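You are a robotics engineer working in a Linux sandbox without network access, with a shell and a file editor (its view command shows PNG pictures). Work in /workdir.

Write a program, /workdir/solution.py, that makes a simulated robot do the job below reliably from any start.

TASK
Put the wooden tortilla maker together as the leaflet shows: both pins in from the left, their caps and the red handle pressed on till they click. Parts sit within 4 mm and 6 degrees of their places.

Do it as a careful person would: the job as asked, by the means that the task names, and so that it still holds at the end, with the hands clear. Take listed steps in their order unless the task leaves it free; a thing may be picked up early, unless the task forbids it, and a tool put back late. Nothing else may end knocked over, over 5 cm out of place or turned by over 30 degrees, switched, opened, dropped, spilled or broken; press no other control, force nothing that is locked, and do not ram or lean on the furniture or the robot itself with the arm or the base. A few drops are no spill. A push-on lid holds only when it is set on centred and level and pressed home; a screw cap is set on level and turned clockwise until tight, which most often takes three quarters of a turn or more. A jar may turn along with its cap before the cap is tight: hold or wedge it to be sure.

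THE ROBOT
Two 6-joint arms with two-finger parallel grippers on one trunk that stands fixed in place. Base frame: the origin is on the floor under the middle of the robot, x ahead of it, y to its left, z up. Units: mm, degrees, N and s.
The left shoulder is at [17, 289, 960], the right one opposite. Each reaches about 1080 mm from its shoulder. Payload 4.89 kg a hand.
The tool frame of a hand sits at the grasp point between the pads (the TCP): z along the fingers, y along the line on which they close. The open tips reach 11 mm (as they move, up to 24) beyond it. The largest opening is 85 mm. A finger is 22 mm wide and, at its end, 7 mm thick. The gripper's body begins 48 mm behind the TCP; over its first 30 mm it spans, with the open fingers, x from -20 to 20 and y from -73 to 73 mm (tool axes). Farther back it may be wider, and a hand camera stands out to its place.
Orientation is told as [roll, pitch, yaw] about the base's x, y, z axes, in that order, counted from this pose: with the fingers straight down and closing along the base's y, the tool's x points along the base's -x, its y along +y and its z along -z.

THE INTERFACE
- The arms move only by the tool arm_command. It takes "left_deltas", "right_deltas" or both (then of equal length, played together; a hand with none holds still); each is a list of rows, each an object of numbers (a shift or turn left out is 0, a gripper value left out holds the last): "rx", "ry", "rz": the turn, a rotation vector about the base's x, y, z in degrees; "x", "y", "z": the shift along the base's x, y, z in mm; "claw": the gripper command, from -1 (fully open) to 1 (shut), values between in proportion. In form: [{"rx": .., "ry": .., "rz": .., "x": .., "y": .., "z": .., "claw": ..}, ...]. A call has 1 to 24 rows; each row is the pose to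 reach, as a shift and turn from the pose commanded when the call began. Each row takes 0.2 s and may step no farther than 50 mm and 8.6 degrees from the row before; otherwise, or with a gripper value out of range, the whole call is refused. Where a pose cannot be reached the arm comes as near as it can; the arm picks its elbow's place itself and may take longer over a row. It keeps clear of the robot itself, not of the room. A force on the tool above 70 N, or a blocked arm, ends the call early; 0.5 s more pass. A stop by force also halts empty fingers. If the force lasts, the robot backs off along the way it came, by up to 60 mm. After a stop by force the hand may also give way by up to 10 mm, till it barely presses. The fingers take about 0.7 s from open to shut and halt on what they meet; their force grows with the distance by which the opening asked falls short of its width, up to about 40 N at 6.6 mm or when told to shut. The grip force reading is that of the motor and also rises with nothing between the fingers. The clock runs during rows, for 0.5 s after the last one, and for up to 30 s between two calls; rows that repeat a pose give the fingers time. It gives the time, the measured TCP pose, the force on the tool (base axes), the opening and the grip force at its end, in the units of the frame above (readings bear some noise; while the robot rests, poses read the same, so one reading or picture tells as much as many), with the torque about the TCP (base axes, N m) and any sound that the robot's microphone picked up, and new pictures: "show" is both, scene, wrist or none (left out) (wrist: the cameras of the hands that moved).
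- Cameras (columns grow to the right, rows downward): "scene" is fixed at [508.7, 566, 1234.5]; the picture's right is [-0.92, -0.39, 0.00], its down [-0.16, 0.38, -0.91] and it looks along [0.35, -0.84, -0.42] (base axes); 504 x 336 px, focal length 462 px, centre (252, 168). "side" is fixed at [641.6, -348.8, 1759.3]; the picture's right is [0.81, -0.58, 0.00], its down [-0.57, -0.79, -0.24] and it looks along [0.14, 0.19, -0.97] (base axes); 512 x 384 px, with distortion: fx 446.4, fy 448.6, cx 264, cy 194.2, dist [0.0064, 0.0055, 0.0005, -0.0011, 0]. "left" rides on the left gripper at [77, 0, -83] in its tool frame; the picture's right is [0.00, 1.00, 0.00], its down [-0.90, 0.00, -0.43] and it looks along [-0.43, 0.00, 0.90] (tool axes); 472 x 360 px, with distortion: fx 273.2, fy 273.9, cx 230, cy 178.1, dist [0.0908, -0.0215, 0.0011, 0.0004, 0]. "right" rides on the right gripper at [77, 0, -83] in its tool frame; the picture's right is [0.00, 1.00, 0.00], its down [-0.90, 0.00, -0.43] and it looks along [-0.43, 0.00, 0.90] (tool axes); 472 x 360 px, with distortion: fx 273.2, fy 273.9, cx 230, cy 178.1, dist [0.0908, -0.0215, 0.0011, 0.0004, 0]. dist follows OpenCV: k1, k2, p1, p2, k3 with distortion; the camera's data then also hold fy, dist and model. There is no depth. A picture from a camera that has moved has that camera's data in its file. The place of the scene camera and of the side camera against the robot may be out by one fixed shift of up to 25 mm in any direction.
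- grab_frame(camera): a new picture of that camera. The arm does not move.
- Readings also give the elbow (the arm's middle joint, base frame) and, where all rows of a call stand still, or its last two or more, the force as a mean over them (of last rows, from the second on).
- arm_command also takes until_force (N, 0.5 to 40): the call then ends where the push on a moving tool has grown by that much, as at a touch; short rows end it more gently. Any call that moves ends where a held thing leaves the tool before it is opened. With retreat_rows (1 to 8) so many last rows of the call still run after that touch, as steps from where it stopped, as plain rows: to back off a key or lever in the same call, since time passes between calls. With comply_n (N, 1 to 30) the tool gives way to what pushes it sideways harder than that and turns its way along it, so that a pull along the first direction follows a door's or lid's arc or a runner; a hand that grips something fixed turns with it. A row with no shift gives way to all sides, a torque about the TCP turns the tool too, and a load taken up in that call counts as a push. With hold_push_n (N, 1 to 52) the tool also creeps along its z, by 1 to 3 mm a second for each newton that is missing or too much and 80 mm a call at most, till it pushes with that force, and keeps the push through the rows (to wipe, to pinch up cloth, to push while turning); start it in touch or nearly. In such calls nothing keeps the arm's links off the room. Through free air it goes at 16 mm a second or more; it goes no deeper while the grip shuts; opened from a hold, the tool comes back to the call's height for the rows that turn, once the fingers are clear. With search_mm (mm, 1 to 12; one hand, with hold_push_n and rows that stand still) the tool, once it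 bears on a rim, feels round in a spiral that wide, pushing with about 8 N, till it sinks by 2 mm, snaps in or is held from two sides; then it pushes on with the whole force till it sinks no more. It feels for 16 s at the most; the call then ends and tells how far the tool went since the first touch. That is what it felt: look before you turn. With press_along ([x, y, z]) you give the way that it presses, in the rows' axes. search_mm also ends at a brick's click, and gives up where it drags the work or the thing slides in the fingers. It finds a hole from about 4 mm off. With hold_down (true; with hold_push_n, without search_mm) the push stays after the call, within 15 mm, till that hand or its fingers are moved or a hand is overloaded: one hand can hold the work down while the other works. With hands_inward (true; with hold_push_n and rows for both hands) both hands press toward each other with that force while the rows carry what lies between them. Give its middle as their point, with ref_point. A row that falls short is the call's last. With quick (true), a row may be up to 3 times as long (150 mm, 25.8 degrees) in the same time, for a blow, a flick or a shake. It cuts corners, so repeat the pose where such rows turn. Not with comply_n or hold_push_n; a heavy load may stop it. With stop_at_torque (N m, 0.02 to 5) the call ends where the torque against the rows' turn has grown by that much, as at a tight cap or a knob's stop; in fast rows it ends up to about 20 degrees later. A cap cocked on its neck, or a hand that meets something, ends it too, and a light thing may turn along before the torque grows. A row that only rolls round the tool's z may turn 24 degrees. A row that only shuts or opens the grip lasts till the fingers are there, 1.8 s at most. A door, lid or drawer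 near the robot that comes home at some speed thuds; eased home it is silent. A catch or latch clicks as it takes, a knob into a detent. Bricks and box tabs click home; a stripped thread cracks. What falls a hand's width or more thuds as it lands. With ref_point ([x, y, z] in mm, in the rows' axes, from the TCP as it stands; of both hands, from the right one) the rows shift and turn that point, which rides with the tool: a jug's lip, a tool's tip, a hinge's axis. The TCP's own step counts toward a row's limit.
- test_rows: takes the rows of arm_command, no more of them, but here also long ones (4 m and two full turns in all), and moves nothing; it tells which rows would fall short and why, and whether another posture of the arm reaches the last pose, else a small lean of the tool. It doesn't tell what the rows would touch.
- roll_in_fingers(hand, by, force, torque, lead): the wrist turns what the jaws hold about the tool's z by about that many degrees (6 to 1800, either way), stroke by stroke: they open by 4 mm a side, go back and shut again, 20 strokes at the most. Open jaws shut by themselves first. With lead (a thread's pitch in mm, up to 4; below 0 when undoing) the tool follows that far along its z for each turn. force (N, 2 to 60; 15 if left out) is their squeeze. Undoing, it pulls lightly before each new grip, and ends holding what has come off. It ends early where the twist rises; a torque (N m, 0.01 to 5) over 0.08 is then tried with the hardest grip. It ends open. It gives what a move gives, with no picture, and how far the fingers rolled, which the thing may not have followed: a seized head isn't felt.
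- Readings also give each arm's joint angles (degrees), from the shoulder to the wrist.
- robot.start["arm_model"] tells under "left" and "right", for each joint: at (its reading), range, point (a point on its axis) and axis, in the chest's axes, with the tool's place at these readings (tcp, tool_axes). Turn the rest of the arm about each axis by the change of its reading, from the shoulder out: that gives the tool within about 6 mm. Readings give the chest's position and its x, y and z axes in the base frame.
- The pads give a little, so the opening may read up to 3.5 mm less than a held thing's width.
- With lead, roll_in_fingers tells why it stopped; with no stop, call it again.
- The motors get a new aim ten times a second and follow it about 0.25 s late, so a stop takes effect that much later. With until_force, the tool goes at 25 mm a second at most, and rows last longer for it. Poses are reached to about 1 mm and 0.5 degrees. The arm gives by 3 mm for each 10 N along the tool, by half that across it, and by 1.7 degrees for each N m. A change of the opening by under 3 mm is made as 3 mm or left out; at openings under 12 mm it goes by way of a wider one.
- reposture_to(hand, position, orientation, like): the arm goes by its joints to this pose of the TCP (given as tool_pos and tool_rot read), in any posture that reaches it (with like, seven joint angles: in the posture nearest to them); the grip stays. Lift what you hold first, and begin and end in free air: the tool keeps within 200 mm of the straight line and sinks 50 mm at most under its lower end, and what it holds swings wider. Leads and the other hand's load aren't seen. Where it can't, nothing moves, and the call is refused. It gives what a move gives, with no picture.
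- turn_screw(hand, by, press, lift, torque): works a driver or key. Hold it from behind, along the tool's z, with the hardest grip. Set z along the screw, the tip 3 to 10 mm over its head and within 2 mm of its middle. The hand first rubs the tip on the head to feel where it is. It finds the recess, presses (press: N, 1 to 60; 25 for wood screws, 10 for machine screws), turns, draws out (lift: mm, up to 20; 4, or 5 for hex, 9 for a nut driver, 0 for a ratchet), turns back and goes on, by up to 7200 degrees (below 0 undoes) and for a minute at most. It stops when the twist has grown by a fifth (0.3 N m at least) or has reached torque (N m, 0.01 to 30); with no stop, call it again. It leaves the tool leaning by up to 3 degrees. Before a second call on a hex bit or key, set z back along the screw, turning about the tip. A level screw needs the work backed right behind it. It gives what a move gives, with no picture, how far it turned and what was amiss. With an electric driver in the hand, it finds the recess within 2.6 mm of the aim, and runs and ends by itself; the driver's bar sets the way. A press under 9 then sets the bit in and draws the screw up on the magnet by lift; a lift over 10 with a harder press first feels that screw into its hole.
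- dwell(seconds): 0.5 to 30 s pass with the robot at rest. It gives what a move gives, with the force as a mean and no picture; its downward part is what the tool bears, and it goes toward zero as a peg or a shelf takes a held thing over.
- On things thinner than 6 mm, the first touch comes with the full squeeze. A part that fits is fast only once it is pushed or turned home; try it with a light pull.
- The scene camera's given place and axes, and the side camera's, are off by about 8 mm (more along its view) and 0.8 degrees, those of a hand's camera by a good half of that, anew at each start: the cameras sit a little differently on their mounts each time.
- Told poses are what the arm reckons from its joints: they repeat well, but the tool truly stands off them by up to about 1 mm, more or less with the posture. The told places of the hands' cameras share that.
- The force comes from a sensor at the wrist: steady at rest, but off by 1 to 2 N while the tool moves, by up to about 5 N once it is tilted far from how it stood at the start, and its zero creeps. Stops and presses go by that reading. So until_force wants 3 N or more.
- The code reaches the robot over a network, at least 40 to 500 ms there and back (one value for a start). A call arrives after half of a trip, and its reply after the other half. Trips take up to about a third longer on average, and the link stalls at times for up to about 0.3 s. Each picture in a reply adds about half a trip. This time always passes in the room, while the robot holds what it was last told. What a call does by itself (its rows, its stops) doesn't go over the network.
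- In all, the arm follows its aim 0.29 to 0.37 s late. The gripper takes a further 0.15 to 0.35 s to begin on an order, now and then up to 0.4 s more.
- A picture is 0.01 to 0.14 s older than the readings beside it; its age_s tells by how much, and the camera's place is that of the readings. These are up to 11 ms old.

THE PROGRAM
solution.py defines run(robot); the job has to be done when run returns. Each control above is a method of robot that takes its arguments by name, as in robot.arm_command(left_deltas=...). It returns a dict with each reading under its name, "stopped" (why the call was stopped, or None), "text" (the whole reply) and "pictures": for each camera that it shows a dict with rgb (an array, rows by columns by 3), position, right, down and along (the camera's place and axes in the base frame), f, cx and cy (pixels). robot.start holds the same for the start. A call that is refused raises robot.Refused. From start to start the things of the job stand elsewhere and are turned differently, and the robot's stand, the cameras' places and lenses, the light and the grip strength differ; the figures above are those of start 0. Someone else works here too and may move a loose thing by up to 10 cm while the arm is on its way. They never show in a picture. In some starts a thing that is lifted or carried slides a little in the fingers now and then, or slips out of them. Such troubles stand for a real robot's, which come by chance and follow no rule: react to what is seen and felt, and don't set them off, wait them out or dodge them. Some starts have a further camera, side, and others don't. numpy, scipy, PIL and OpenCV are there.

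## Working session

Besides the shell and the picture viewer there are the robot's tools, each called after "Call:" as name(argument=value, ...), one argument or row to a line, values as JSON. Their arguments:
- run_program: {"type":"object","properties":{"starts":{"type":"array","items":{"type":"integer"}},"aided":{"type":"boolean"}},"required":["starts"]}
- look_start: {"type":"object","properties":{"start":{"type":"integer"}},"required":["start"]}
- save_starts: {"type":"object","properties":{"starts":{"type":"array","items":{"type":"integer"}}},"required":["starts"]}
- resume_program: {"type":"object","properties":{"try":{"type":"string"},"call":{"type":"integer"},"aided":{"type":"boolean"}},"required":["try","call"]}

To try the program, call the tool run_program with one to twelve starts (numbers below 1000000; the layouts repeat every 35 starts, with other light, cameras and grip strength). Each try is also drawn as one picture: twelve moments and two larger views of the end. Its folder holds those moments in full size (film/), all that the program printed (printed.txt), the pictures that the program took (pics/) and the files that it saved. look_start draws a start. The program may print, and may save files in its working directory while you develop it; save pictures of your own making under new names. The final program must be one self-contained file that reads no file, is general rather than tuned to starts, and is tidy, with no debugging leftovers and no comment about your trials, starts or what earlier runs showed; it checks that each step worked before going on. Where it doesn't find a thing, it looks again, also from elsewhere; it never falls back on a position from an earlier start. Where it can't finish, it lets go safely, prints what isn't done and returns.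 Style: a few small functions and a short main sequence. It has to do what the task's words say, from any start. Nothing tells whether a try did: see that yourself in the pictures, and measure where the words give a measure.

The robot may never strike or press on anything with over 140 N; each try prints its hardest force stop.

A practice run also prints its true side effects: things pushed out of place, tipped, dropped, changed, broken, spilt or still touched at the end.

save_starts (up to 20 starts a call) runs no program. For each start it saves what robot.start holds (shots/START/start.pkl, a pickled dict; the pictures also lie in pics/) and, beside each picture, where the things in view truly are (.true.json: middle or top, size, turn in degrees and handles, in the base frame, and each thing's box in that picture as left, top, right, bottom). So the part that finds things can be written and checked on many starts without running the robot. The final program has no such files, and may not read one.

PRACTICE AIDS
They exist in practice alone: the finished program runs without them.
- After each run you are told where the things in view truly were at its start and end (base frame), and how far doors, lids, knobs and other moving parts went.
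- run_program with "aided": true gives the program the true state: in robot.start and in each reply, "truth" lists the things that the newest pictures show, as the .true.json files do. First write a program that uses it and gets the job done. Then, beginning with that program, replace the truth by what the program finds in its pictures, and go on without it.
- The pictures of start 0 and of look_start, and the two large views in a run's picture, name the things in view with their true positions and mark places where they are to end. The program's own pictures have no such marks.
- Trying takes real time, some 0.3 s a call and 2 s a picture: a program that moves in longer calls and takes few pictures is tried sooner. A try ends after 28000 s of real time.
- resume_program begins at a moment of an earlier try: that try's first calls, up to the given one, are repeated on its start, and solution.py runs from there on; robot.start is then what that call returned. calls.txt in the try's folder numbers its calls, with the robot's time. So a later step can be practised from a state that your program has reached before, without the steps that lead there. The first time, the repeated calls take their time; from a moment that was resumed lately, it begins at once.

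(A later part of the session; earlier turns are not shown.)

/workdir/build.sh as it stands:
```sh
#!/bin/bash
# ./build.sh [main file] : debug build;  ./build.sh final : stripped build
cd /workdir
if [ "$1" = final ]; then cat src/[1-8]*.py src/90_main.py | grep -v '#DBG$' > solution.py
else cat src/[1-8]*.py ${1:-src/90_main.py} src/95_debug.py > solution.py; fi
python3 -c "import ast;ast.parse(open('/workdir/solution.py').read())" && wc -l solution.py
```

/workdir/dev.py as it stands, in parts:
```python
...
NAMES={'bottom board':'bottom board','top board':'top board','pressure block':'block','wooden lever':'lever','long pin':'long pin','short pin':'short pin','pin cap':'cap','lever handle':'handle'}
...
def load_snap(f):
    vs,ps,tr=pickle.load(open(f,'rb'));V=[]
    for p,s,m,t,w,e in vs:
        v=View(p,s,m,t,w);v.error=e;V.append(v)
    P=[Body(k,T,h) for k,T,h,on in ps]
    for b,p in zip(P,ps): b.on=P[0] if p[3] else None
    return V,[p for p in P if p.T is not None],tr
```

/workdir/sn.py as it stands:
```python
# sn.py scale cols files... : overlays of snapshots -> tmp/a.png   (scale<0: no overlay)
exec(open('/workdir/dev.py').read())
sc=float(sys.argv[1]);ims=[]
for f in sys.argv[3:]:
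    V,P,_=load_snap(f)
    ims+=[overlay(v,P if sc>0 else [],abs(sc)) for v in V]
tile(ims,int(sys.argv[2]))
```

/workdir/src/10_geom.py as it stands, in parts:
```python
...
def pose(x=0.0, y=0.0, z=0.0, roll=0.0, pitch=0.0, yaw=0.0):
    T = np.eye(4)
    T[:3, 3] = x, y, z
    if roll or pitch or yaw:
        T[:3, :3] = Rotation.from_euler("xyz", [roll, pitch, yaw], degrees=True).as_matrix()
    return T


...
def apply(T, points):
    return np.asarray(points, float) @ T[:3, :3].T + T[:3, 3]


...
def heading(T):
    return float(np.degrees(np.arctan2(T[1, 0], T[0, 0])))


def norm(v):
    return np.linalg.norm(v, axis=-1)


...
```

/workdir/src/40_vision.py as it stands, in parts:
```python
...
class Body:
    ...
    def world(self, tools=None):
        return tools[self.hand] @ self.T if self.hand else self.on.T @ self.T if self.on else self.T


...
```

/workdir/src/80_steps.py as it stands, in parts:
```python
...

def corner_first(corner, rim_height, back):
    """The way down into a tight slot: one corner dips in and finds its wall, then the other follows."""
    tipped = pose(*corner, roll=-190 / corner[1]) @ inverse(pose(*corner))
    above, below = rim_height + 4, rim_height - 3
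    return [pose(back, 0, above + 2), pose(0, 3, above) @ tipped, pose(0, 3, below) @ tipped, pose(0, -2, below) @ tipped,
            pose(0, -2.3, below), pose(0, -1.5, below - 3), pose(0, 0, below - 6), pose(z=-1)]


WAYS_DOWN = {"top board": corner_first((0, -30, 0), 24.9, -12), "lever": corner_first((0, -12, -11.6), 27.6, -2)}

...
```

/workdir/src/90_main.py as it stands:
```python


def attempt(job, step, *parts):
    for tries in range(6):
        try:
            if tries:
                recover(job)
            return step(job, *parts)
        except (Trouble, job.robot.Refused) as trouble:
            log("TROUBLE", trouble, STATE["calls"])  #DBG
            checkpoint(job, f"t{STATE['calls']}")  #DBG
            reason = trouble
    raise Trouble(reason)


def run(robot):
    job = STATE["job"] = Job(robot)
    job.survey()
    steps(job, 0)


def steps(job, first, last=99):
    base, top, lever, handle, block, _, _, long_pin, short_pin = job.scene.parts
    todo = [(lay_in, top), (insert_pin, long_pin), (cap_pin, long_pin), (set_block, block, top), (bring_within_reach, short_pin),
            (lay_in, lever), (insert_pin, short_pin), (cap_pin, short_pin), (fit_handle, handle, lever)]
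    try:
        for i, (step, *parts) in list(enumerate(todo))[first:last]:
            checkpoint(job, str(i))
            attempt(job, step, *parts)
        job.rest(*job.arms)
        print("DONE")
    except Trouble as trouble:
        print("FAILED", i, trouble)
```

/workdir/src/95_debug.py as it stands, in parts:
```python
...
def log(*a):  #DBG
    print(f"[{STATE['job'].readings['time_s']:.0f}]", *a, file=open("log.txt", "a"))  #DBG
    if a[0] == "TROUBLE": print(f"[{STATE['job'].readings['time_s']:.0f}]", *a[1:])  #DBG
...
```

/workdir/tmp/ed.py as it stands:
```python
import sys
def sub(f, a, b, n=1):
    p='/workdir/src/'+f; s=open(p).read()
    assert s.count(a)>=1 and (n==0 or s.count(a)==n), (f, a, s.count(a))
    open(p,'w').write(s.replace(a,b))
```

```bash
cd /workdir && grep -v "found " runs/024_start36/log.txt | cut -c1-170 | sed '/CHECKPOINT 1 /,/CHECKPOINT 3 /d'
```

```text
[38] CHECKPOINT 0 18
[38] plan top board left (77.3 0.0 40.5 | -61.6 -0.0 169.1) 85 [0. 0. 0.] [0. 0. 0.]
[43] hover top board 0.64 (-1.5 -0.0 0.0 | 0.0 0.0 0.1)
[50] gripped 68.0 [-0.49  0.69  1.27] 36.9 (0.2 -0.2 -0.2 | -0.0 0.1 -0.2)
[66]   ! left ['stopped in row 12 (left hand): UF']
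[66] lead (0.8 0.3 1.9 | -0.2 -0.1 -0.2) [-0.5 -0.3 -1. ] 68.0
[77] plan top board right (79.7 0.0 40.1 | 0.0 -20.0 0.0) 85 [0. 0. 0.] [0. 0. 0.]
[84] hover top board 0.61 (1.7 0.1 0.0 | 0.0 0.0 -0.1)
[91] gripped 68.0 [-0.74 -0.75  1.36] 36.9 (0.1 -0.1 -0.2 | 0.1 -0.1 0.1)
[95] vantage left -70.0 40 120 0
[101]   base (-0.5 0.1 0.0 | 0.0 0.0 -0.1) [0.   0.74]
[101]   locate top board 0.72 (0.3 -0.0 1.1 | -0.2 0.2 -0.0) 0.66 (0.9 0.1 0.9 | -0.1 -0.0 -0.0)
[101] aim (1.1 -2.6 39.3 | 0.2 0.3 0.3)
[104] lead (-0.7 0.7 0.4 | -0.0 -0.0 -0.2) [-0.6 -0.9 -3. ] 68.0
[106]   base (0.5 -2.9 0.0 | 0.0 0.0 0.1) [0.49 0.71]
[106]   locate top board 0.75 (0.0 -0.2 0.1 | 0.0 -0.0 -0.0) 0.68 (0.7 -0.1 -0.2 | 0.0 -0.2 -0.0)
[106] aim (-0.6 2.2 -0.2 | -0.0 -0.0 -0.1)
[107] lead (0.1 0.1 -0.7 | -0.0 -0.0 -0.1) [-0.6 -0.7 -2.7] 68.0
[117] lead (0.0 -0.0 3.2 | 0.0 -0.1 0.1) [ 0.4 -1.2  5. ] 68.0
[122]   base (-0.9 0.3 0.0 | 0.0 0.0 0.1) [0.42 0.6 ]
[122]   locate top board 0.40 (-0.4 0.3 0.0 | 0.0 0.0 0.1) 0.69 (-0.4 0.6 6.7 | 0.4 2.4 0.1)
[122] CHECK top board 0.69 (-0.4 0.6 6.7 | 0.4 2.4 0.1)
[122] TROUBLE the top board does not sit right 50
[122] CHECKPOINT t50 50
[175] plan top board right (80.0 0.0 37.3 | 0.0 0.0 0.0) 85 [0. 0. 0.] [0. 0. 0.]
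[181]   base (-0.3 -0.1 0.0 | 0.0 0.0 -0.1) [0.63]
[181]   locate top board 0.71 (0.7 0.4 -0.0 | -0.0 -0.0 -0.0) 0.65 (0.9 0.4 -0.1 | -0.0 0.1 -0.0)
[181] hover top board 0.71 (0.0 0.1 -0.0 | 0.0 -0.0 -0.0)
[188] gripped 68.0 [ 0.   -0.1   0.75] 37.5 (0.8 -0.3 0.3 | -0.0 0.1 0.0)
[191] vantage left 0.0 40 35 50
[197]   base (1.2 0.8 0.0 | 0.0 0.0 0.0) [0.59 0.72]
[197]   locate top board 0.63 (-0.1 0.1 0.6 | 0.3 0.0 -0.1) 0.54 (0.3 0.2 0.6 | 0.3 -0.0 0.3)
[197] aim (-1.0 -0.4 39.6 | 0.0 0.3 0.1)
[200] lead (-0.4 0.0 0.1 | 0.0 0.3 0.1) [-0.9 -0.9 -3.3] 68.0
[201]   base (-0.1 0.2 0.0 | 0.0 0.0 0.0) [0.65 0.72]
[201]   locate top board 0.70 (0.1 0.0 -0.1 | -0.0 -0.5 0.1) 0.62 (0.7 -0.1 -0.5 | 0.1 -0.5 0.2)
[201] aim (0.1 0.7 -0.3 | 0.0 -0.2 0.0)
[202] lead (0.7 -0.4 -0.9 | 0.0 -0.2 0.0) [ 0.  -0.6 -3.4] 68.0
[212] lead (0.3 -0.7 3.5 | 0.1 -0.3 0.2) [-2.1 -0.3  6.6] 68.0
[218]   base (-0.1 -0.5 0.0 | 0.0 0.0 0.2) [0.4  0.61]
[218]   locate top board 0.38 (1.2 -0.5 0.0 | 0.0 0.0 0.3) 0.69 (-0.2 0.9 6.6 | 0.1 2.3 -0.1)
[218] CHECK top board 0.69 (-0.2 0.9 6.6 | 0.1 2.3 -0.1)
[218] TROUBLE the top board does not sit right 89
[218] CHECKPOINT t89 89
[273] plan top board right (80.0 0.0 37.3 | 0.0 0.0 0.0) 85 [0. 0. 0.] [0. 0. 0.]
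[279]   base (-0.4 -0.3 0.0 | 0.0 0.0 -0.0) [0.68]
[279]   locate top board 0.71 (0.6 -0.1 -0.0 | 0.0 -0.0 -0.0) 0.65 (0.7 -0.2 0.1 | 0.2 0.2 0.0)
[279] hover top board 0.71 (-0.1 -0.2 -0.0 | 0.0 -0.0 -0.1)
[286] gripped 68.0 [-0.19 -0.47  0.84] 37.3 (-0.4 -0.3 0.4 | 0.1 0.1 -0.0)
[288] vantage left 0.0 40 0 50
[294]   base (0.7 0.8 0.0 | 0.0 0.0 0.0) [0.61 0.73]
[294]   locate top board 0.65 (0.1 0.1 0.1 | 0.0 -0.4 -0.0) 0.59 (1.1 -0.2 -0.5 | 0.2 -0.5 -0.0)
[294] aim (0.0 0.5 38.9 | -0.0 -0.2 -0.1)
[297] lead (0.2 0.4 -0.6 | -0.0 -0.2 -0.1) [-0.3  0.2 -3.5] 68.0
[298]   base (0.2 1.3 0.0 | 0.0 0.0 0.0) [0.66 0.76]
[298]   locate top board 0.59 (-0.2 0.0 0.2 | 0.0 0.0 0.1) 0.56 (-0.8 0.2 0.5 | -0.0 -0.1 -0.0)
[298] aim (0.5 -0.5 -0.7 | -0.1 -0.2 -0.2)
[300] lead (0.3 -1.2 0.5 | -0.0 -0.1 0.3) [ 0.2 -0.2 -3.3] 68.0
[310] lead (0.3 -0.7 3.9 | 0.1 -0.0 0.2) [-0.4 -1.8  5. ] 68.0
[315]   base (-3.8 -1.3 0.0 | 0.0 0.0 0.2) [0.39 0.48]
[315]   locate top board 0.65 (0.4 0.3 0.0 | 0.0 0.0 0.1) 0.65 (1.5 1.3 -0.9 | -0.2 -0.0 -0.3)
[315] CHECK top board 0.65 (1.5 1.3 -0.9 | -0.2 -0.0 -0.3)
[491] plan block right (0.0 0.0 27.5 | 0.0 0.0 90.0) 50 [0. 0. 0.] [0. 0. 0.]
[497] hover block 0.85 (0.3 0.4 0.0 | 0.0 0.0 0.1)
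[505] gripped 28.1 [-0.3   0.11  1.12] 38.0 (-0.1 -0.4 -0.2 | -0.2 -0.1 0.2)
[509] vantage left -52.5 40 120 50
[517]   base (-0.6 -0.4 0.0 | 0.0 0.0 -0.2) [0.48 0.68]
[517]   locate top board 0.74 (-0.9 -0.7 -0.0 | -0.0 0.0 0.5) 0.67 (-0.9 -0.9 0.0 | -0.0 0.0 0.6)
[517]   locate block 0.76 (0.0 0.2 0.4 | 0.1 0.3 0.3) 0.68 (-0.0 0.2 0.4 | 0.2 0.4 0.3)
[517] aim (0.2 -0.2 39.4 | -0.2 0.0 -0.2)
[520] lead (-0.1 -0.1 -0.2 | -0.2 0.0 -0.2) [-0.1  0.   0.2] 28.1
[521]   base (0.2 -1.0 0.0 | 0.0 0.0 0.2) [0.58 0.75]
[521]   locate top board 0.77 (0.1 0.0 0.0 | -0.0 0.0 0.1) 0.68 (0.1 0.2 0.0 | 0.0 0.0 0.1)
[521]   locate block 0.68 (-0.1 -0.1 0.1 | -0.1 -0.0 -0.1) 0.60 (-0.1 -0.1 0.1 | 0.0 -0.0 -0.1)
[521] aim (-0.1 0.9 -0.1 | -0.2 0.1 -0.3)
[523] lead (0.2 0.0 -0.3 | -0.2 0.1 -0.3) [-0.4  0.   0.2] 28.1
[526] lead (-0.4 0.0 0.4 | -0.2 0.1 -0.3) [ 0.3 -0.3  0.4] 28.1
[530]   base (-0.3 0.4 0.0 | 0.0 0.0 -0.1) [0.53 0.75]
[530]   locate block 0.76 (-0.2 -0.6 0.0 | 0.0 0.0 0.2) 0.73 (-0.8 -1.0 0.7 | -0.3 1.2 0.2)
[530] CHECK block 0.76 (-0.2 -0.6 0.0 | 0.0 0.0 0.2)
[530] CHECKPOINT 4 220
[530] drag (830, -140, 0)
[536] plan bottom board right (91.1 0.0 73.0 | 0.0 -30.0 0.0) 85 [0. 0. 0.] [0. 0. 0.]
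[543] hover bottom board 0.69 (-0.1 -0.6 0.0 | 0.0 0.0 0.1)
[550] gripped 63.8 [-0.54 -0.87  1.48] 38.0 (0.2 -0.1 0.2 | 0.2 -0.2 0.1)
[557] dragged (0.1 -1.8 0.4 | -0.3 0.1 1.5) [-2.1 -2.5  1.1] 63.8
[562]   base (0.4 -0.9 0.0 | 0.0 0.0 0.4) [0.56]
[562] CHECKPOINT 5 232
[562] plan lever right (-75.0 0.0 15.7 | 0.0 0.0 0.0) 46 [0. 0. 0.] [0. 0. 0.]
[566] hover lever 0.85 (-1.0 -0.1 0.0 | 0.0 0.0 0.0)
[573] gripped 23.9 [-0.51 -0.21  1.42] 37.7 (-0.6 -0.0 0.0 | 0.0 0.0 0.2)
[577] vantage left -70.0 40 70 50
[583]   base (0.2 -0.2 0.0 | 0.0 0.0 -0.2) [0.77 0.76]
[583]   locate lever 0.63 (-0.5 0.0 0.4 | -0.0 0.3 0.1) 0.55 (-0.5 0.2 0.8 | 0.2 0.2 -0.1)
[583] aim (-0.2 0.8 39.1 | 0.1 0.5 0.0)
[586] lead (0.2 0.1 0.2 | 0.3 -0.0 0.0) [-0.5 -0.4 -0.5] 23.9
[587]   base (0.0 -0.2 0.0 | 0.0 0.0 -0.1) [0.71 0.76]
[587]   locate lever 0.64 (-0.1 0.1 0.2 | 0.1 0.2 -0.1) 0.55 (-0.2 0.1 0.3 | 0.4 0.3 -0.2)
[587] aim (0.4 0.6 -0.2 | 0.2 0.2 0.2)
[588] lead (-0.4 -0.6 0.3 | -0.3 -0.0 -0.3) [ 0.  -0.2  0.2] 23.9
[601] lead (1.0 -0.3 5.2 | -0.3 -0.7 -0.1) [-1.6  0.1  6.5] 23.9
[606]   base (-0.0 0.0 0.0 | 0.0 0.0 -0.1) [0.67 0.5 ]
[606]   locate lever 0.68 (0.5 0.1 0.0 | 0.0 0.0 -0.1) 0.71 (1.4 -0.5 -0.7 | -3.6 -0.1 -0.1)
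[606] CHECK lever 0.71 (1.4 -0.5 -0.7 | -3.6 -0.1 -0.1)
```

```bash
cd /workdir && cat > tr.py <<'EOF'
# tr.py snaps... : estimate vs truth
exec(open('/workdir/dev.py').read())
for f in sys.argv[1:]:
    V,P,tr=load_snap(f);out=[]
    for b in P:
        if not (b.hand or b is P[0] or (b.on and b.kind.replace(' ','') in f)): continue
        T=b.world(V[0].tools);c=apply(T,b.shape.bounds.corners.mean(0))
        ts=[t for t in tr or [] if NAMES.get(t['name'])==b.kind]
        if ts:
            t=min(ts,key=lambda t:norm(c-t['centre']));out.append(f"{b.kind}{'*' if b.hand else ''} true {t['centre']} yaw {t['yaw']} tilt {t['tilt']} err {(c-t['centre']).round(1)} h {heading(T):.1f}")
    print(f.split('/')[-1][:-4],' | '.join(out))
EOF
python3 tr.py runs/024_start36/s0*_topboard.pkl runs/024_start36/s0*_lever.pkl; python3 sn.py 2 2 runs/024_start36/s005_topboard.pkl
```

```text
s003_topboard bottom board true [935.0, -229.0, 788.0] yaw -86.0 tilt 0 err [-1.5  2.6  1.6] h 4.2 | top board* true [906.0, -231.0, 853.0] yaw -85.0 tilt 0 err [-0.7  0.3 -1. ] h 4.5
s004_topboard bottom board true [935.0, -229.0, 788.0] yaw -86.0 tilt 0 err [-1.2  0.4  1.6] h 4.1 | top board* true [904.0, -228.0, 814.0] yaw -86.0 tilt 0 err [-0.4 -0.7 -1. ] h 4.0
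s005_topboard bottom board true [934.0, -229.0, 788.0] yaw -86.0 tilt 0 err [-0.8  0.4  1.6] h 4.2 | top board true [917.0, -229.0, 786.0] yaw -86.0 tilt 2 err [-1.2 -0.3 -0.5] h 4.3
s006_topboard bottom board true [934.0, -229.0, 788.0] yaw -86.0 tilt 0 err [-1.3  0.   1.6] h 4.3 | top board true [917.0, -229.0, 786.0] yaw -86.0 tilt 2 err [-0.9 -0.3 -0.5] h 4.3
s008_topboard bottom board true [934.0, -229.0, 788.0] yaw -86.0 tilt 0 err [-0.3  0.8  1.6] h 4.3 | top board* true [904.0, -230.0, 854.0] yaw -86.0 tilt 0 err [-0.7 -0.7 -1.6] h 4.4
s009_topboard bottom board true [934.0, -229.0, 788.0] yaw -86.0 tilt 0 err [-0.6  0.2  1.6] h 4.3 | top board* true [904.0, -230.0, 814.0] yaw -86.0 tilt 0 err [-0.2 -0.2 -0.9] h 4.4
s010_topboard bottom board true [934.0, -229.0, 788.0] yaw -85.0 tilt 0 err [-1.2 -0.9  1.6] h 4.6 | top board true [916.0, -230.0, 786.0] yaw -85.0 tilt 2 err [-0.4 -0.5 -0.6] h 4.5
s011_topboard bottom board true [934.0, -229.0, 788.0] yaw -85.0 tilt 0 err [-1.5 -0.7  1.6] h 4.6 | top board true [916.0, -230.0, 786.0] yaw -85.0 tilt 2 err [-0.1 -0.4 -0.6] h 4.5
s013_topboard bottom board true [934.0, -229.0, 788.0] yaw -85.0 tilt 0 err [-0.9 -1.   1.6] h 4.6 | top board* true [904.0, -232.0, 853.0] yaw -85.0 tilt 0 err [-0.4 -0.  -0.6] h 4.5
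s014_topboard bottom board true [934.0, -229.0, 788.0] yaw -85.0 tilt 0 err [-1.   0.   1.6] h 4.6 | top board* true [904.0, -232.0, 814.0] yaw -85.0 tilt 0 err [-0.1 -0.1 -1.2] h 4.5
s015_topboard bottom board true [933.0, -230.0, 788.0] yaw -85.0 tilt 0 err [-1.7 -0.   1.6] h 4.8 | top board true [916.0, -230.0, 782.0] yaw -85.0 tilt 0 err [-0.8 -0.5 -0.6] h 4.5
s024_topboard bottom board true [935.0, -234.0, 788.0] yaw -84.0 tilt 0 err [-0.9 -0.3  1.6] h 5.7 | top board true [918.0, -236.0, 782.0] yaw -84.0 tilt 0 err [-0.9  0.9 -0.6] h 5.9 | block* true [916.0, -235.0, 857.0] yaw -84.0 tilt 0 err [-0.4 -0.1 -0.5] h 6.0
s026_topboard bottom board true [935.0, -234.0, 788.0] yaw -84.0 tilt 0 err [-0.6 -1.4  1.6] h 5.9 | top board true [918.0, -236.0, 782.0] yaw -84.0 tilt 0 err [-0.5 -0.2 -0.6] h 6.2 | block* true [915.0, -235.0, 817.0] yaw -84.0 tilt 0 err [ 0.2 -0.3 -0.4] h 5.7
s031_lever bottom board true [831.0, -142.0, 788.0] yaw -88.0 tilt 0 err [-0.6 -1.   1.6] h 1.7 | lever* true [823.0, -142.0, 893.0] yaw -88.0 tilt 90 err [-0.2 -0.5 -0.3] h 1.8
s032_lever bottom board true [831.0, -142.0, 788.0] yaw -88.0 tilt 0 err [-0.6 -1.1  1.6] h 1.7 | lever* true [823.0, -143.0, 853.0] yaw -88.0 tilt 90 err [ 0.4 -0.1 -0.1] h 1.9
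s033_lever bottom board true [831.0, -142.0, 788.0] yaw -89.0 tilt 0 err [-0.6 -1.1  1.6] h 1.6 | lever true [826.0, -143.0, 819.0] yaw -88.0 tilt 90 err [ 0.4 -0.6 -0.6] h 1.5
```

View /workdir/tmp/a.png

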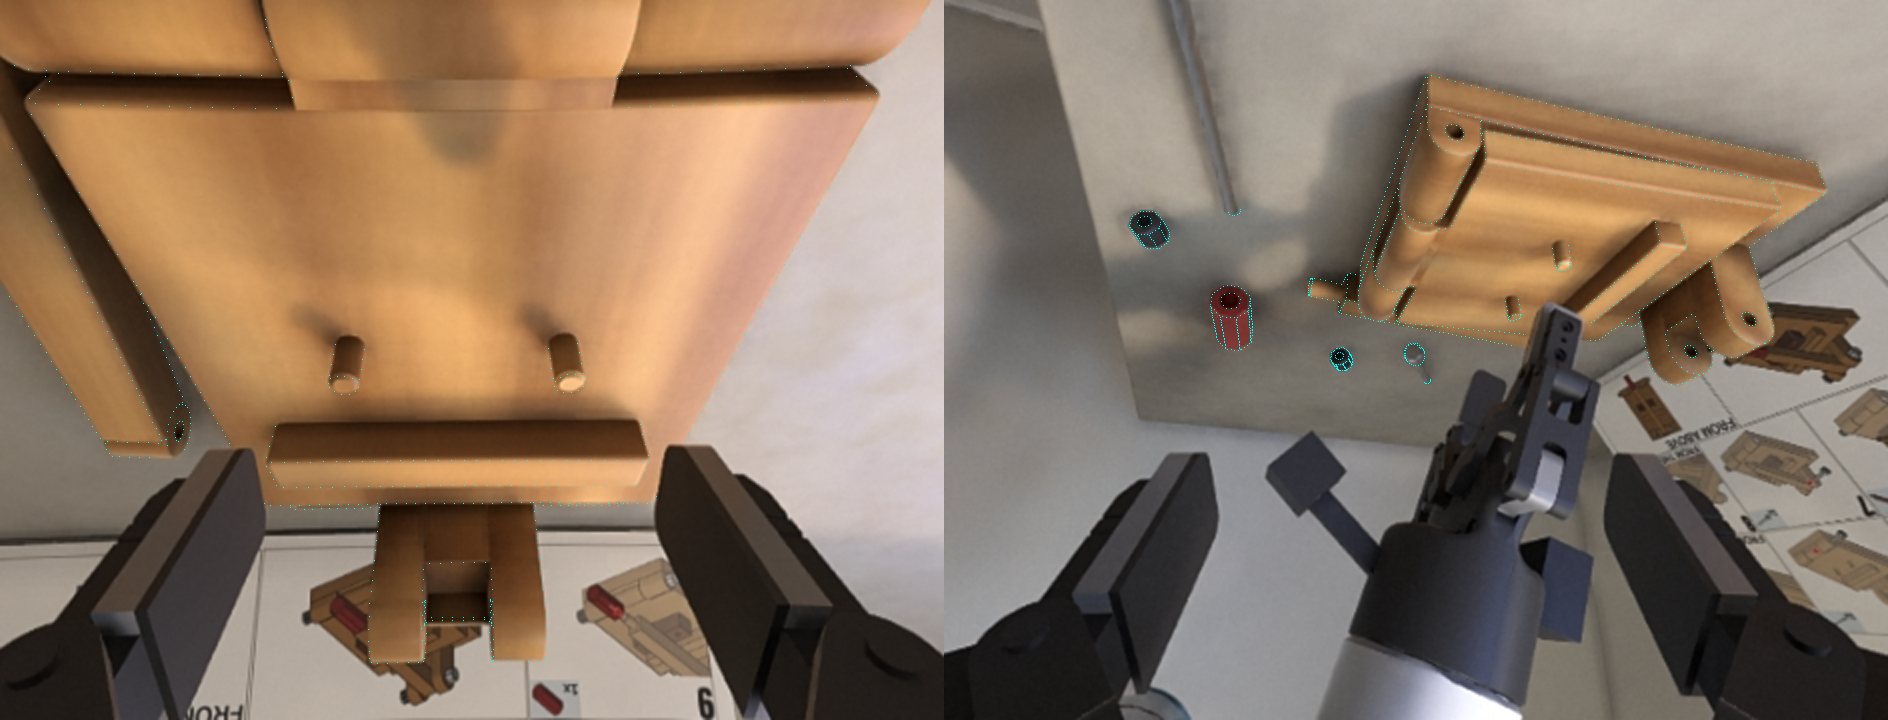

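```bash
cd /workdir && python3 - <<'EOF'
exec(open('/workdir/tmp/ed.py').read())
sub('80_steps.py','''def corner_first(corner, rim_height, back):
    """The way down into a tight slot: one corner dips in and finds its wall, then the other follows."""
''','''def corner_first(corner, rim_height, start, to_stop):
    """The way down into a tight slot: one corner dips in and finds its side, the other follows, and the part slides to the slot's stop."""
''')
sub('80_steps.py','''    return [pose(back, 0, above + 2), pose(0, 3, above) @ tipped, pose(0, 3, below) @ tipped, pose(0, -2, below) @ tipped,
            pose(0, -2.3, below), pose(0, -1.5, below - 3), pose(0, 0, below - 6), pose(z=-1)]
''','''    return [pose(start, 0, above + 2), pose(0, 3, above) @ tipped, pose(0, 3, below) @ tipped, pose(0, -2, below) @ tipped,
            pose(0, -2.3, below), pose(0, -1.5, below - 3), pose(-to_stop, 0, below - 6), pose(-to_stop, 0, 1), pose(0.7 * to_stop, 0, -0.5)]
''')
sub('80_steps.py','24.9, -12), "lever": corner_first((0, -12, -11.6), 27.6, -2)}','24.9, -12, -2.2), "lever": corner_first((0, -12, -11.6), 27.6, 0, 2.5)}')
EOF
cat > lg.sh <<'EOF'
#!/bin/bash
# lg.sh RUN : digest of logs
cd /workdir
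for f in runs/$1_start*/log.txt; do echo "== $(dirname $f)"; grep -E "${2:-TROUBLE|left the tool|out of reach|thud|search|CHECK|press }" $f | cut -c1-${3:-150}; done
EOF
chmod +x lg.sh; ./build.sh
```

```text
1638 solution.py
```

Call:
run_program(
  starts=[36,44,37,41,42,53,55,61],
  aided=true,
)

```text
start 36: the program ran to its end; ended at 740 s after 301 calls; force stops 0; side effects: none; picture: runs/025_start36/film.png
truly, at the start (base frame, mm): bottom board middle [935.0, -229.0, 788.0], turned -86.0 degrees; top board middle [936.0, 0.0, 757.0], turned -173.0 degrees; pressure block middle [751.0, -32.0, 751.0], turned -12.0 degrees; wooden lever middle [908.0, -352.0, 752.0], turned -92.0 degrees; long pin middle [718.0, -200.0, 747.0], turned 103.0 degrees; short pin middle [937.0, -473.0, 747.0], turned 122.0 degrees; pin cap middle [689.0, -322.0, 749.0], turned -175.0 degrees; pin cap middle [854.0, -477.0, 749.0], turned -163.0 degrees; lever handle middle [747.0, -418.0, 754.0], turned -174.0 degrees; red tape gun middle [866.0, 214.0, 769.0], turned 10.0 degrees
truly, at the end (base frame, mm): bottom board middle [833.0, -146.0, 788.0], turned -91.0 degrees; top board middle [815.0, -146.0, 782.0], turned -91.0 degrees; pressure block middle [812.0, -146.0, 795.0], turned -90.0 degrees; wooden lever middle [827.0, -147.0, 819.0], turned -90.0 degrees; long pin middle [732.0, -144.0, 777.0], turned -1.0 degrees; short pin middle [927.0, -146.0, 819.0], turned -1.0 degrees; pin cap middle [927.0, -188.0, 819.0], turned -180.0 degrees; pin cap middle [732.0, -234.0, 777.0], turned 0.0 degrees; lever handle middle [710.0, -146.0, 819.0], turned -89.0 degrees; brown carton right bottom flap middle [746.0, 405.0, 744.0], turned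 to -0.0 degrees (shut 90.0, open 0.0); brown carton back bottom flap middle [742.0, 443.0, 751.0], turned to 0.0 degrees (shut 90.0, open 0.0); brown carton right wall middle [832.0, 405.0, 744.0], turned to 2.0 degrees (shut 90.0, open 0.0); brown carton back wall middle [832.0, 443.0, 751.0], turned to 178.0 degrees (shut 90.0, open 0.0)
truly, parts that move: brown carton right bottom flap turns from 90 (shut) to 0 (open) degrees: -0 at the start, -0 to -0 on the way, -0 at the end; brown carton back bottom flap turns from 90 (shut) to 0 (open) degrees: 0 at the start, 0 to 0 on the way, 0 at the end; brown carton right wall turns from 90 (shut) to 0 (open) degrees: 2 at the start, 2 to 2 on the way, 2 at the end; brown carton back wall turns from 90 (shut) to 0 (open) degrees: 178 at the start, 178 to 178 on the way, 178 at the end; brown carton right top flap turns from 90 (shut) to 0 (open) degrees: -0 at the start, -0 to -0 on the way, -0 at the end; brown carton back top flap turns from 90 (shut) to 0 (open) degrees: 0 at the start, 0 to 0 on the way, 0 at the end
DONE

start 44: the program ran to its end; ended at 878 s after 338 calls; force stops 0; side effects: none; picture: runs/025_start44/film.png
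truly, at the start (base frame, mm): bottom board middle [907.0, -283.0, 788.0], turned -90.0 degrees; top board middle [900.0, -71.0, 757.0], turned -89.0 degrees; pressure block middle [688.0, -100.0, 751.0], turned 14.0 degrees; wooden lever middle [910.0, -434.0, 752.0], turned -88.0 degrees; long pin middle [766.0, -320.0, 747.0], turned 91.0 degrees; short pin middle [903.0, -528.0, 747.0], turned 86.0 degrees; pin cap middle [684.0, -335.0, 749.0], turned 166.0 degrees; pin cap middle [859.0, -564.0, 749.0], turned 148.0 degrees; lever handle middle [748.0, -530.0, 754.0], turned 147.0 degrees; red tape gun middle [816.0, 114.0, 769.0], turned 10.0 degrees; brown carton right bottom flap middle [696.0, 305.0, 744.0], turned to -0.0 degrees (shut 90.0, open 0.0); brown carton back bottom flap middle [692.0, 343.0, 751.0], turned to 0.0 degrees (shut 90.0, open 0.0); brown carton right wall middle [782.0, 305.0, 744.0], turned to 2.0 degrees (shut 90.0, open 0.0); brown carton back wall middle [782.0, 343.0, 751.0], turned to 178.0 degrees (shut 90.0, open 0.0)
truly, at the end (base frame, mm): bottom board middle [803.0, -206.0, 788.0], turned -91.0 degrees; top board middle [785.0, -205.0, 782.0], turned -91.0 degrees; pressure block middle [782.0, -205.0, 795.0], turned -91.0 degrees; wooden lever middle [797.0, -205.0, 819.0], turned -91.0 degrees; long pin middle [702.0, -203.0, 777.0], turned 179.0 degrees; short pin middle [897.0, -206.0, 819.0], turned -1.0 degrees; pin cap middle [701.0, -293.0, 777.0], turned -1.0 degrees; pin cap middle [896.0, -248.0, 819.0], turned 179.0 degrees; lever handle middle [680.0, -203.0, 819.0], turned -90.0 degrees; brown carton back bottom flap middle [692.0, 343.0, 751.0], turned to 0.0 degrees (shut 90.0, open 0.0); brown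 carton right bottom flap middle [696.0, 305.0, 744.0], turned to -0.0 degrees (shut 90.0, open 0.0); brown carton front bottom flap middle [692.0, 497.0, 742.0], turned to 0.0 degrees (shut 90.0, open 0.0); brown carton back wall middle [782.0, 343.0, 751.0], turned to 178.0 degrees (shut 90.0, open 0.0); brown carton right wall middle [782.0, 305.0, 744.0], turned to 2.0 degrees (shut 90.0, open 0.0); brown carton left bottom flap middle [696.0, 535.0, 748.0], turned to 0.0 degrees (shut 90.0, open 0.0); brown carton left wall middle [782.0, 535.0, 748.0], turned to 2.0 degrees (shut 90.0, open 0.0)
truly, parts that move: brown carton right bottom flap turns from 90 (shut) to 0 (open) degrees: -0 at the start, -0 to -0 on the way, -0 at the end; brown carton back bottom flap turns from 90 (shut) to 0 (open) degrees: 0 at the start, 0 to 0 on the way, 0 at the end; brown carton right wall turns from 90 (shut) to 0 (open) degrees: 2 at the start, 2 to 2 on the way, 2 at the end; brown carton back wall turns from 90 (shut) to 0 (open) degrees: 178 at the start, 178 to 178 on the way, 178 at the end; brown carton front bottom flap turns from 90 (shut) to 0 (open) degrees: 0 at the start, 0 to 0 on the way, 0 at the end; brown carton left bottom flap turns from 90 (shut) to 0 (open) degrees: 0 at the start, 0 to 0 on the way, 0 at the end; brown carton left wall turns from 90 (shut) to 0 (open) degrees: 2 at the start, 2 to 2 on the way, 2 at the end; brown carton right top flap turns from 90 (shut) to 0 (open) degrees: -0 at the start, -0 to -0 on the way, -0 at the end
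[70] the fingers met something at the top board 24
[498] the short pin is no longer where it was 188
DONE

start 37: the program ran to its end; ended at 316 s after 121 calls; force stops 0; side effects: none; picture: runs/025_start37/film.png
truly, at the start (base frame, mm): bottom board middle [931.0, -196.0, 788.0], turned -97.0 degrees; top board middle [984.0, -1.0, 757.0], turned 92.0 degrees; pressure block middle [807.0, -2.0, 751.0], turned 2.0 degrees; wooden lever middle [881.0, -345.0, 752.0], turned -97.0 degrees; long pin middle [751.0, -130.0, 747.0], turned 91.0 degrees; short pin middle [960.0, -450.0, 747.0], turned 128.0 degrees; pin cap middle [730.0, -355.0, 749.0], turned 144.0 degrees; pin cap middle [832.0, -420.0, 749.0], turned -162.0 degrees; lever handle middle [730.0, -461.0, 754.0], turned 158.0 degrees; red tape gun middle [866.0, 214.0, 769.0], turned 10.0 degrees; brown carton right bottom flap middle [746.0, 405.0, 744.0], turned to -0.0 degrees (shut 90.0, open 0.0); brown carton back bottom flap middle [742.0, 443.0, 751.0], turned to 0.0 degrees (shut 90.0, open 0.0); brown carton right wall middle [832.0, 405.0, 744.0], turned to 2.0 degrees (shut 90.0, open 0.0)
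truly, at the end (base frame, mm): bottom board middle [931.0, -196.0, 788.0], turned -97.0 degrees; top board middle [1023.0, 80.0, 757.0], turned 92.0 degrees; pressure block middle [807.0, -2.0, 751.0], turned 2.0 degrees; wooden lever middle [881.0, -345.0, 752.0], turned -97.0 degrees; long pin middle [751.0, -130.0, 747.0], turned 91.0 degrees; short pin middle [960.0, -450.0, 747.0], turned 128.0 degrees; pin cap middle [730.0, -355.0, 749.0], turned 144.0 degrees; pin cap middle [832.0, -420.0, 749.0], turned -162.0 degrees; lever handle middle [730.0, -461.0, 754.0], turned 158.0 degrees; red tape gun middle [866.0, 214.0, 769.0], turned 10.0 degrees; brown carton right bottom flap middle [746.0, 405.0, 744.0], turned to -0.0 degrees (shut 90.0, open 0.0)
truly, parts that move: brown carton right bottom flap turns from 90 (shut) to 0 (open) degrees: -0 at the start, -0 to -0 on the way, -0 at the end; brown carton back bottom flap turns from 90 (shut) to 0 (open) degrees: 0 at the start, 0 to 0 on the way, 0 at the end; brown carton right wall turns from 90 (shut) to 0 (open) degrees: 2 at the start, 2 to 2 on the way, 2 at the end; brown carton back wall turns from 90 (shut) to 0 (open) degrees: 178 at the start, 178 to 178 on the way, 178 at the end; brown carton right top flap turns from 90 (shut) to 0 (open) degrees: -0 at the start, -0 to -0 on the way, -0 at the end; brown carton back top flap turns from 90 (shut) to 0 (open) degrees: 0 at the start, 0 to 0 on the way, 0 at the end
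[64] the fingers met something at the top board 23
[110] there is no way to take the top board to its place 45
[161] there is no way to take the top board to its place 64
[212] there is no way to take the top board to its place 83
[264] there is no way to take the top board to its place 102
[316] there is no way to take the top board to its place 121
FAILED 0 there is no way to take the top board to its place

start 41: the program ran to its end; ended at 943 s after 357 calls; force stops 0; side effects: none; picture: runs/025_start41/film.png
truly, at the start (base frame, mm): bottom board middle [893.0, -232.0, 788.0], turned -82.0 degrees; top board middle [964.0, -6.0, 757.0], turned -83.0 degrees; pressure block middle [813.0, -20.0, 751.0], turned 83.0 degrees; wooden lever middle [921.0, -363.0, 752.0], turned -92.0 degrees; long pin middle [733.0, -207.0, 747.0], turned 84.0 degrees; short pin middle [964.0, -488.0, 747.0], turned 79.0 degrees; pin cap middle [795.0, -408.0, 749.0], turned 171.0 degrees; pin cap middle [894.0, -408.0, 749.0], turned -176.0 degrees; lever handle middle [839.0, -522.0, 754.0], turned 146.0 degrees
truly, at the end (base frame, mm): bottom board middle [830.0, -144.0, 788.0], turned -88.0 degrees; top board middle [813.0, -145.0, 782.0], turned -87.0 degrees; pressure block middle [810.0, -146.0, 795.0], turned -87.0 degrees; wooden lever middle [825.0, -144.0, 819.0], turned -88.0 degrees; long pin middle [730.0, -147.0, 777.0], turned -177.0 degrees; short pin middle [964.0, -488.0, 747.0], turned 79.0 degrees; pin cap middle [734.0, -237.0, 777.0], turned -178.0 degrees; pin cap middle [894.0, -408.0, 749.0], turned -176.0 degrees; lever handle middle [839.0, -522.0, 754.0], turned 146.0 degrees; red tape gun middle [866.0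, 214.0, 769.0], turned 10.0 degrees; tortilla maker leaflet middle [1191.0, -238.0, 873.0], turned -90.0 degrees
truly, parts that move: brown carton right bottom flap turns from 90 (shut) to 0 (open) degrees: -0 at the start, -0 to -0 on the way, -0 at the end; brown carton back bottom flap turns from 90 (shut) to 0 (open) degrees: 0 at the start, 0 to 0 on the way, 0 at the end; brown carton right wall turns from 90 (shut) to 0 (open) degrees: 2 at the start, 2 to 2 on the way, 2 at the end; brown carton back wall turns from 90 (shut) to 0 (open) degrees: 178 at the start, 178 to 178 on the way, 178 at the end; brown carton right top flap turns from 90 (shut) to 0 (open) degrees: -0 at the start, -0 to -0 on the way, -0 at the end
[427] the lever does not sit right 162
[530] the lever does not sit right 201
[633] the lever does not sit right 240
[737] the lever does not sit right 279
[839] the lever does not sit right 318
[942] the lever does not sit right 357
FAILED 5 the lever does not sit right

start 42: the program ran to its end; ended at 857 s after 366 calls; force stops 0; side effects: none; picture: runs/025_start42/film.png
truly, at the start (base frame, mm): bottom board middle [893.0, -211.0, 788.0], turned -76.0 degrees; top board middle [1011.0, 8.0, 757.0], turned 180.0 degrees; pressure block middle [741.0, -5.0, 751.0], turned 32.0 degrees; wooden lever middle [931.0, -357.0, 752.0], turned -84.0 degrees; long pin middle [701.0, -179.0, 747.0], turned 82.0 degrees; short pin middle [961.0, -447.0, 747.0], turned 99.0 degrees; pin cap middle [689.0, -311.0, 749.0], turned 171.0 degrees; pin cap middle [764.0, -376.0, 749.0], turned -173.0 degrees; lever handle middle [797.0, -480.0, 754.0], turned 172.0 degrees
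truly, at the end (base frame, mm): bottom board middle [833.0, -145.0, 788.0], turned -88.0 degrees; top board middle [816.0, -145.0, 782.0], turned -88.0 degrees; pressure block middle [813.0, -146.0, 795.0], turned -88.0 degrees; wooden lever middle [828.0, -146.0, 819.0], turned -87.0 degrees; long pin middle [733.0, -147.0, 777.0], turned 2.0 degrees; short pin middle [961.0, -447.0, 747.0], turned 99.0 degrees; pin cap middle [689.0, -311.0, 749.0], turned 171.0 degrees; pin cap middle [736.0, -237.0, 777.0], turned -178.0 degrees; lever handle middle [797.0, -480.0, 754.0], turned 172.0 degrees; red tape gun middle [866.0, 214.0, 769.0], turned 10.0 degrees; tortilla maker leaflet middle [1224.0, -241.0, 873.0], turned -90.0 degrees
truly, parts that move: brown carton right bottom flap turns from 90 (shut) to 0 (open) degrees: -0 at the start, -0 to -0 on the way, -0 at the end; brown carton back bottom flap turns from 90 (shut) to 0 (open) degrees: 0 at the start, 0 to 0 on the way, 0 at the end; brown carton right wall turns from 90 (shut) to 0 (open) degrees: 2 at the start, 2 to 2 on the way, 2 at the end; brown carton back wall turns from 90 (shut) to 0 (open) degrees: 178 at the start, 178 to 178 on the way, 178 at the end; brown carton right top flap turns from 90 (shut) to 0 (open) degrees: -0 at the start, -0 to -0 on the way, -0 at the end
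[389] the lever does not sit right 169
[482] the lever does not sit right 208
[573] the lever does not sit right 247
[666] the lever does not sit right 286
[763] the lever does not sit right 327
[857] the lever does not sit right 366
FAILED 5 the lever does not sit right

start 53: the program ran to its end; ended at 681 s after 296 calls; force stops 0; side effects: none; picture: runs/025_start53/film.png
truly, at the start (base frame, mm): bottom board middle [896.0, -239.0, 788.0], turned -96.0 degrees; top board middle [969.0, -33.0, 757.0], turned 1.0 degrees; pressure block middle [725.0, 56.0, 751.0], turned 94.0 degrees; wooden lever middle [897.0, -360.0, 752.0], turned -90.0 degrees; long pin middle [716.0, -157.0, 747.0], turned 78.0 degrees; short pin middle [907.0, -444.0, 747.0], turned 94.0 degrees; pin cap middle [712.0, -313.0, 749.0], turned -176.0 degrees; pin cap middle [965.0, -456.0, 749.0], turned -161.0 degrees; lever handle middle [739.0, -480.0, 754.0], turned 172.0 degrees
truly, at the end (base frame, mm): bottom board middle [832.0, -139.0, 788.0], turned -92.0 degrees; top board middle [814.0, -139.0, 782.0], turned -92.0 degrees; pressure block middle [811.0, -139.0, 795.0], turned 88.0 degrees; wooden lever middle [826.0, -139.0, 819.0], turned -92.0 degrees; long pin middle [731.0, -136.0, 777.0], turned 178.0 degrees; short pin middle [926.0, -140.0, 819.0], turned -2.0 degrees; pin cap middle [729.0, -226.0, 777.0], turned 178.0 degrees; pin cap middle [925.0, -183.0, 819.0], turned -2.0 degrees; lever handle middle [709.0, -136.0, 819.0], turned -91.0 degrees; brown carton right bottom flap middle [746.0, 405.0, 744.0], turned to -0.0 degrees (shut 90.0, open 0.0); brown carton back bottom flap middle [742.0, 443.0, 751.0], turned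 to 0.0 degrees (shut 90.0, open 0.0); brown carton right wall middle [832.0, 405.0, 744.0], turned to 2.0 degrees (shut 90.0, open 0.0); brown carton back wall middle [832.0, 443.0, 751.0], turned to 178.0 degrees (shut 90.0, open 0.0)
truly, parts that move: brown carton right bottom flap turns from 90 (shut) to 0 (open) degrees: -0 at the start, -0 to -0 on the way, -0 at the end; brown carton back bottom flap turns from 90 (shut) to 0 (open) degrees: 0 at the start, 0 to 0 on the way, 0 at the end; brown carton right wall turns from 90 (shut) to 0 (open) degrees: 2 at the start, 2 to 2 on the way, 2 at the end; brown carton back wall turns from 90 (shut) to 0 (open) degrees: 178 at the start, 178 to 178 on the way, 178 at the end; brown carton right top flap turns from 90 (shut) to 0 (open) degrees: -0 at the start, -0 to -0 on the way, -0 at the end; brown carton back top flap turns from 90 (shut) to 0 (open) degrees: 0 at the start, 0 to 0 on the way, 0 at the end
DONE

start 55: the program ran to its end; ended at 384 s after 159 calls; force stops 0; side effects: tortilla lid is still touched; picture: runs/025_start55/film.png
truly, at the start (base frame, mm): bottom board middle [829.0, -221.0, 788.0], turned -82.0 degrees; top board middle [841.0, 0.0, 757.0], turned 110.0 degrees; pressure block middle [654.0, 61.0, 751.0], turned -91.0 degrees; wooden lever middle [842.0, -378.0, 752.0], turned -88.0 degrees; long pin middle [656.0, -208.0, 747.0], turned 92.0 degrees; short pin middle [916.0, -470.0, 747.0], turned 120.0 degrees; pin cap middle [662.0, -387.0, 749.0], turned 178.0 degrees; pin cap middle [702.0, -390.0, 749.0], turned -159.0 degrees; lever handle middle [708.0, -453.0, 754.0], turned -170.0 degrees; red tape gun middle [816.0, 214.0,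 769.0], turned 10.0 degrees
truly, at the end (base frame, mm): bottom board middle [829.0, -221.0, 788.0], turned -82.0 degrees; top board middle [831.0, -4.0, 757.0], turned 110.0 degrees; pressure block middle [654.0, 61.0, 751.0], turned -91.0 degrees; wooden lever middle [842.0, -378.0, 752.0], turned -88.0 degrees; long pin middle [656.0, -208.0, 747.0], turned 92.0 degrees; short pin middle [916.0, -470.0, 747.0], turned 120.0 degrees; pin cap middle [662.0, -387.0, 749.0], turned 178.0 degrees; pin cap middle [702.0, -390.0, 749.0], turned -159.0 degrees; lever handle middle [708.0, -453.0, 754.0], turned -170.0 degrees; red tape gun middle [816.0, 214.0, 769.0], turned 10.0 degrees; brown carton right bottom flap middle [696.0, 405.0, 744.0], turned to -0.0 degrees (shut 90.0, open 0.0); brown carton back bottom flap middle [692.0, 443.0, 751.0], turned to 0.0 degrees (shut 90.0, open 0.0); tortilla maker leaflet middle [1098.0, -187.0, 873.0], turned -95.0 degrees; brown carton right wall middle [782.0, 405.0, 744.0], turned to 2.0 degrees (shut 90.0, open 0.0); brown carton back wall middle [782.0, 443.0, 751.0], turned to 178.0 degrees (shut 90.0, open 0.0); brown carton right top flap middle [868.0, 405.0, 744.0], turned to -0.0 degrees (shut 90.0, open 0.0)
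truly, parts that move: brown carton right bottom flap turns from 90 (shut) to 0 (open) degrees: -0 at the start, -0 to -0 on the way, -0 at the end; brown carton back bottom flap turns from 90 (shut) to 0 (open) degrees: 0 at the start, 0 to 0 on the way, 0 at the end; brown carton right wall turns from 90 (shut) to 0 (open) degrees: 2 at the start, 2 to 2 on the way, 2 at the end; brown carton back wall turns from 90 (shut) to 0 (open) degrees: 178 at the start, 178 to 178 on the way, 178 at the end; brown carton right top flap turns from 90 (shut) to 0 (open) degrees: -0 at the start, -0 to -0 on the way, -0 at the end
[68] the right arm was stopped on its way 26
[130] the fingers met something at the top board 51
[194] the fingers met something at the top board 78
[259] the fingers met something at the top board 105
[322] the fingers met something at the top board 132
[384] the fingers met something at the top board 159
FAILED 0 the fingers met something at the top board

start 61: the program ran to its end; ended at 585 s after 235 calls; force stops 0; side effects: tortilla hinge pin is still touched; picture: runs/025_start61/film.png
truly, at the start (base frame, mm): bottom board middle [939.0, -235.0, 788.0], turned 90.0 degrees; top board middle [919.0, 1.0, 757.0], turned 177.0 degrees; pressure block middle [756.0, 33.0, 751.0], turned 42.0 degrees; wooden lever middle [961.0, -363.0, 752.0], turned -93.0 degrees; long pin middle [712.0, -172.0, 747.0], turned 91.0 degrees; short pin middle [942.0, -486.0, 747.0], turned 102.0 degrees; pin cap middle [821.0, -437.0, 749.0], turned -177.0 degrees; pin cap middle [872.0, -494.0, 749.0], turned 179.0 degrees; lever handle middle [700.0, -438.0, 754.0], turned -155.0 degrees
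truly, at the end (base frame, mm): bottom board middle [882.0, -118.0, 790.0], turned -100.0 degrees; top board middle [866.0, -115.0, 785.0], turned -99.0 degrees; pressure block middle [756.0, 33.0, 751.0], turned 42.0 degrees; wooden lever middle [961.0, -363.0, 752.0], turned -93.0 degrees; long pin middle [809.0, 52.0, 767.0], turned -99.0 degrees; short pin middle [942.0, -486.0, 747.0], turned 102.0 degrees; pin cap middle [821.0, -437.0, 749.0], turned -177.0 degrees; pin cap middle [872.0, -494.0, 749.0], turned 179.0 degrees; lever handle middle [700.0, -438.0, 754.0], turned -155.0 degrees; red tape gun middle [866.0, 214.0, 769.0], turned 10.0 degrees; brown carton right wall middle [832.0, 405.0, 744.0], turned to 2.0 degrees (shut 90.0, open 0.0); brown carton right bottom flap middle [746.0, 405.0, 744.0], turned to -0.0 degrees (shut 90.0, open 0.0); brown carton right top flap middle [918.0, 405.0, 744.0], turned to -0.0 degrees (shut 90.0, open 0.0); brown carton back wall middle [832.0, 443.0, 751.0], turned to 178.0 degrees (shut 90.0, open 0.0); brown carton back bottom flap middle [742.0, 443.0, 751.0], turned to 0.0 degrees (shut 90.0, open 0.0); brown carton back top flap middle [922.0, 443.0, 751.0], turned to 0.0 degrees (shut 90.0, open 0.0)
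truly, parts that move: brown carton right bottom flap turns from 90 (shut) to 0 (open) degrees: -0 at the start, -0 to -0 on the way, -0 at the end; brown carton back bottom flap turns from 90 (shut) to 0 (open) degrees: 0 at the start, 0 to 0 on the way, 0 at the end; brown carton right wall turns from 90 (shut) to 0 (open) degrees: 2 at the start, 2 to 2 on the way, 2 at the end; brown carton back wall turns from 90 (shut) to 0 (open) degrees: 178 at the start, 178 to 178 on the way, 178 at the end; brown carton right top flap turns from 90 (shut) to 0 (open) degrees: -0 at the start, -0 to -0 on the way, -0 at the end; brown carton back top flap turns from 90 (shut) to 0 (open) degrees: 0 at the start, 0 to 0 on the way, 0 at the end
[143] the bottom board is no longer where it was 57
[222] the bottom board is no longer where it was 89
[298] the bottom board is no longer where it was 121
[367] the bottom board did not slide all the way 152
[435] the bottom board did not slide all the way 183
[585] the long pin does not go into its place 235
FAILED 1 the long pin does not go into its place
```

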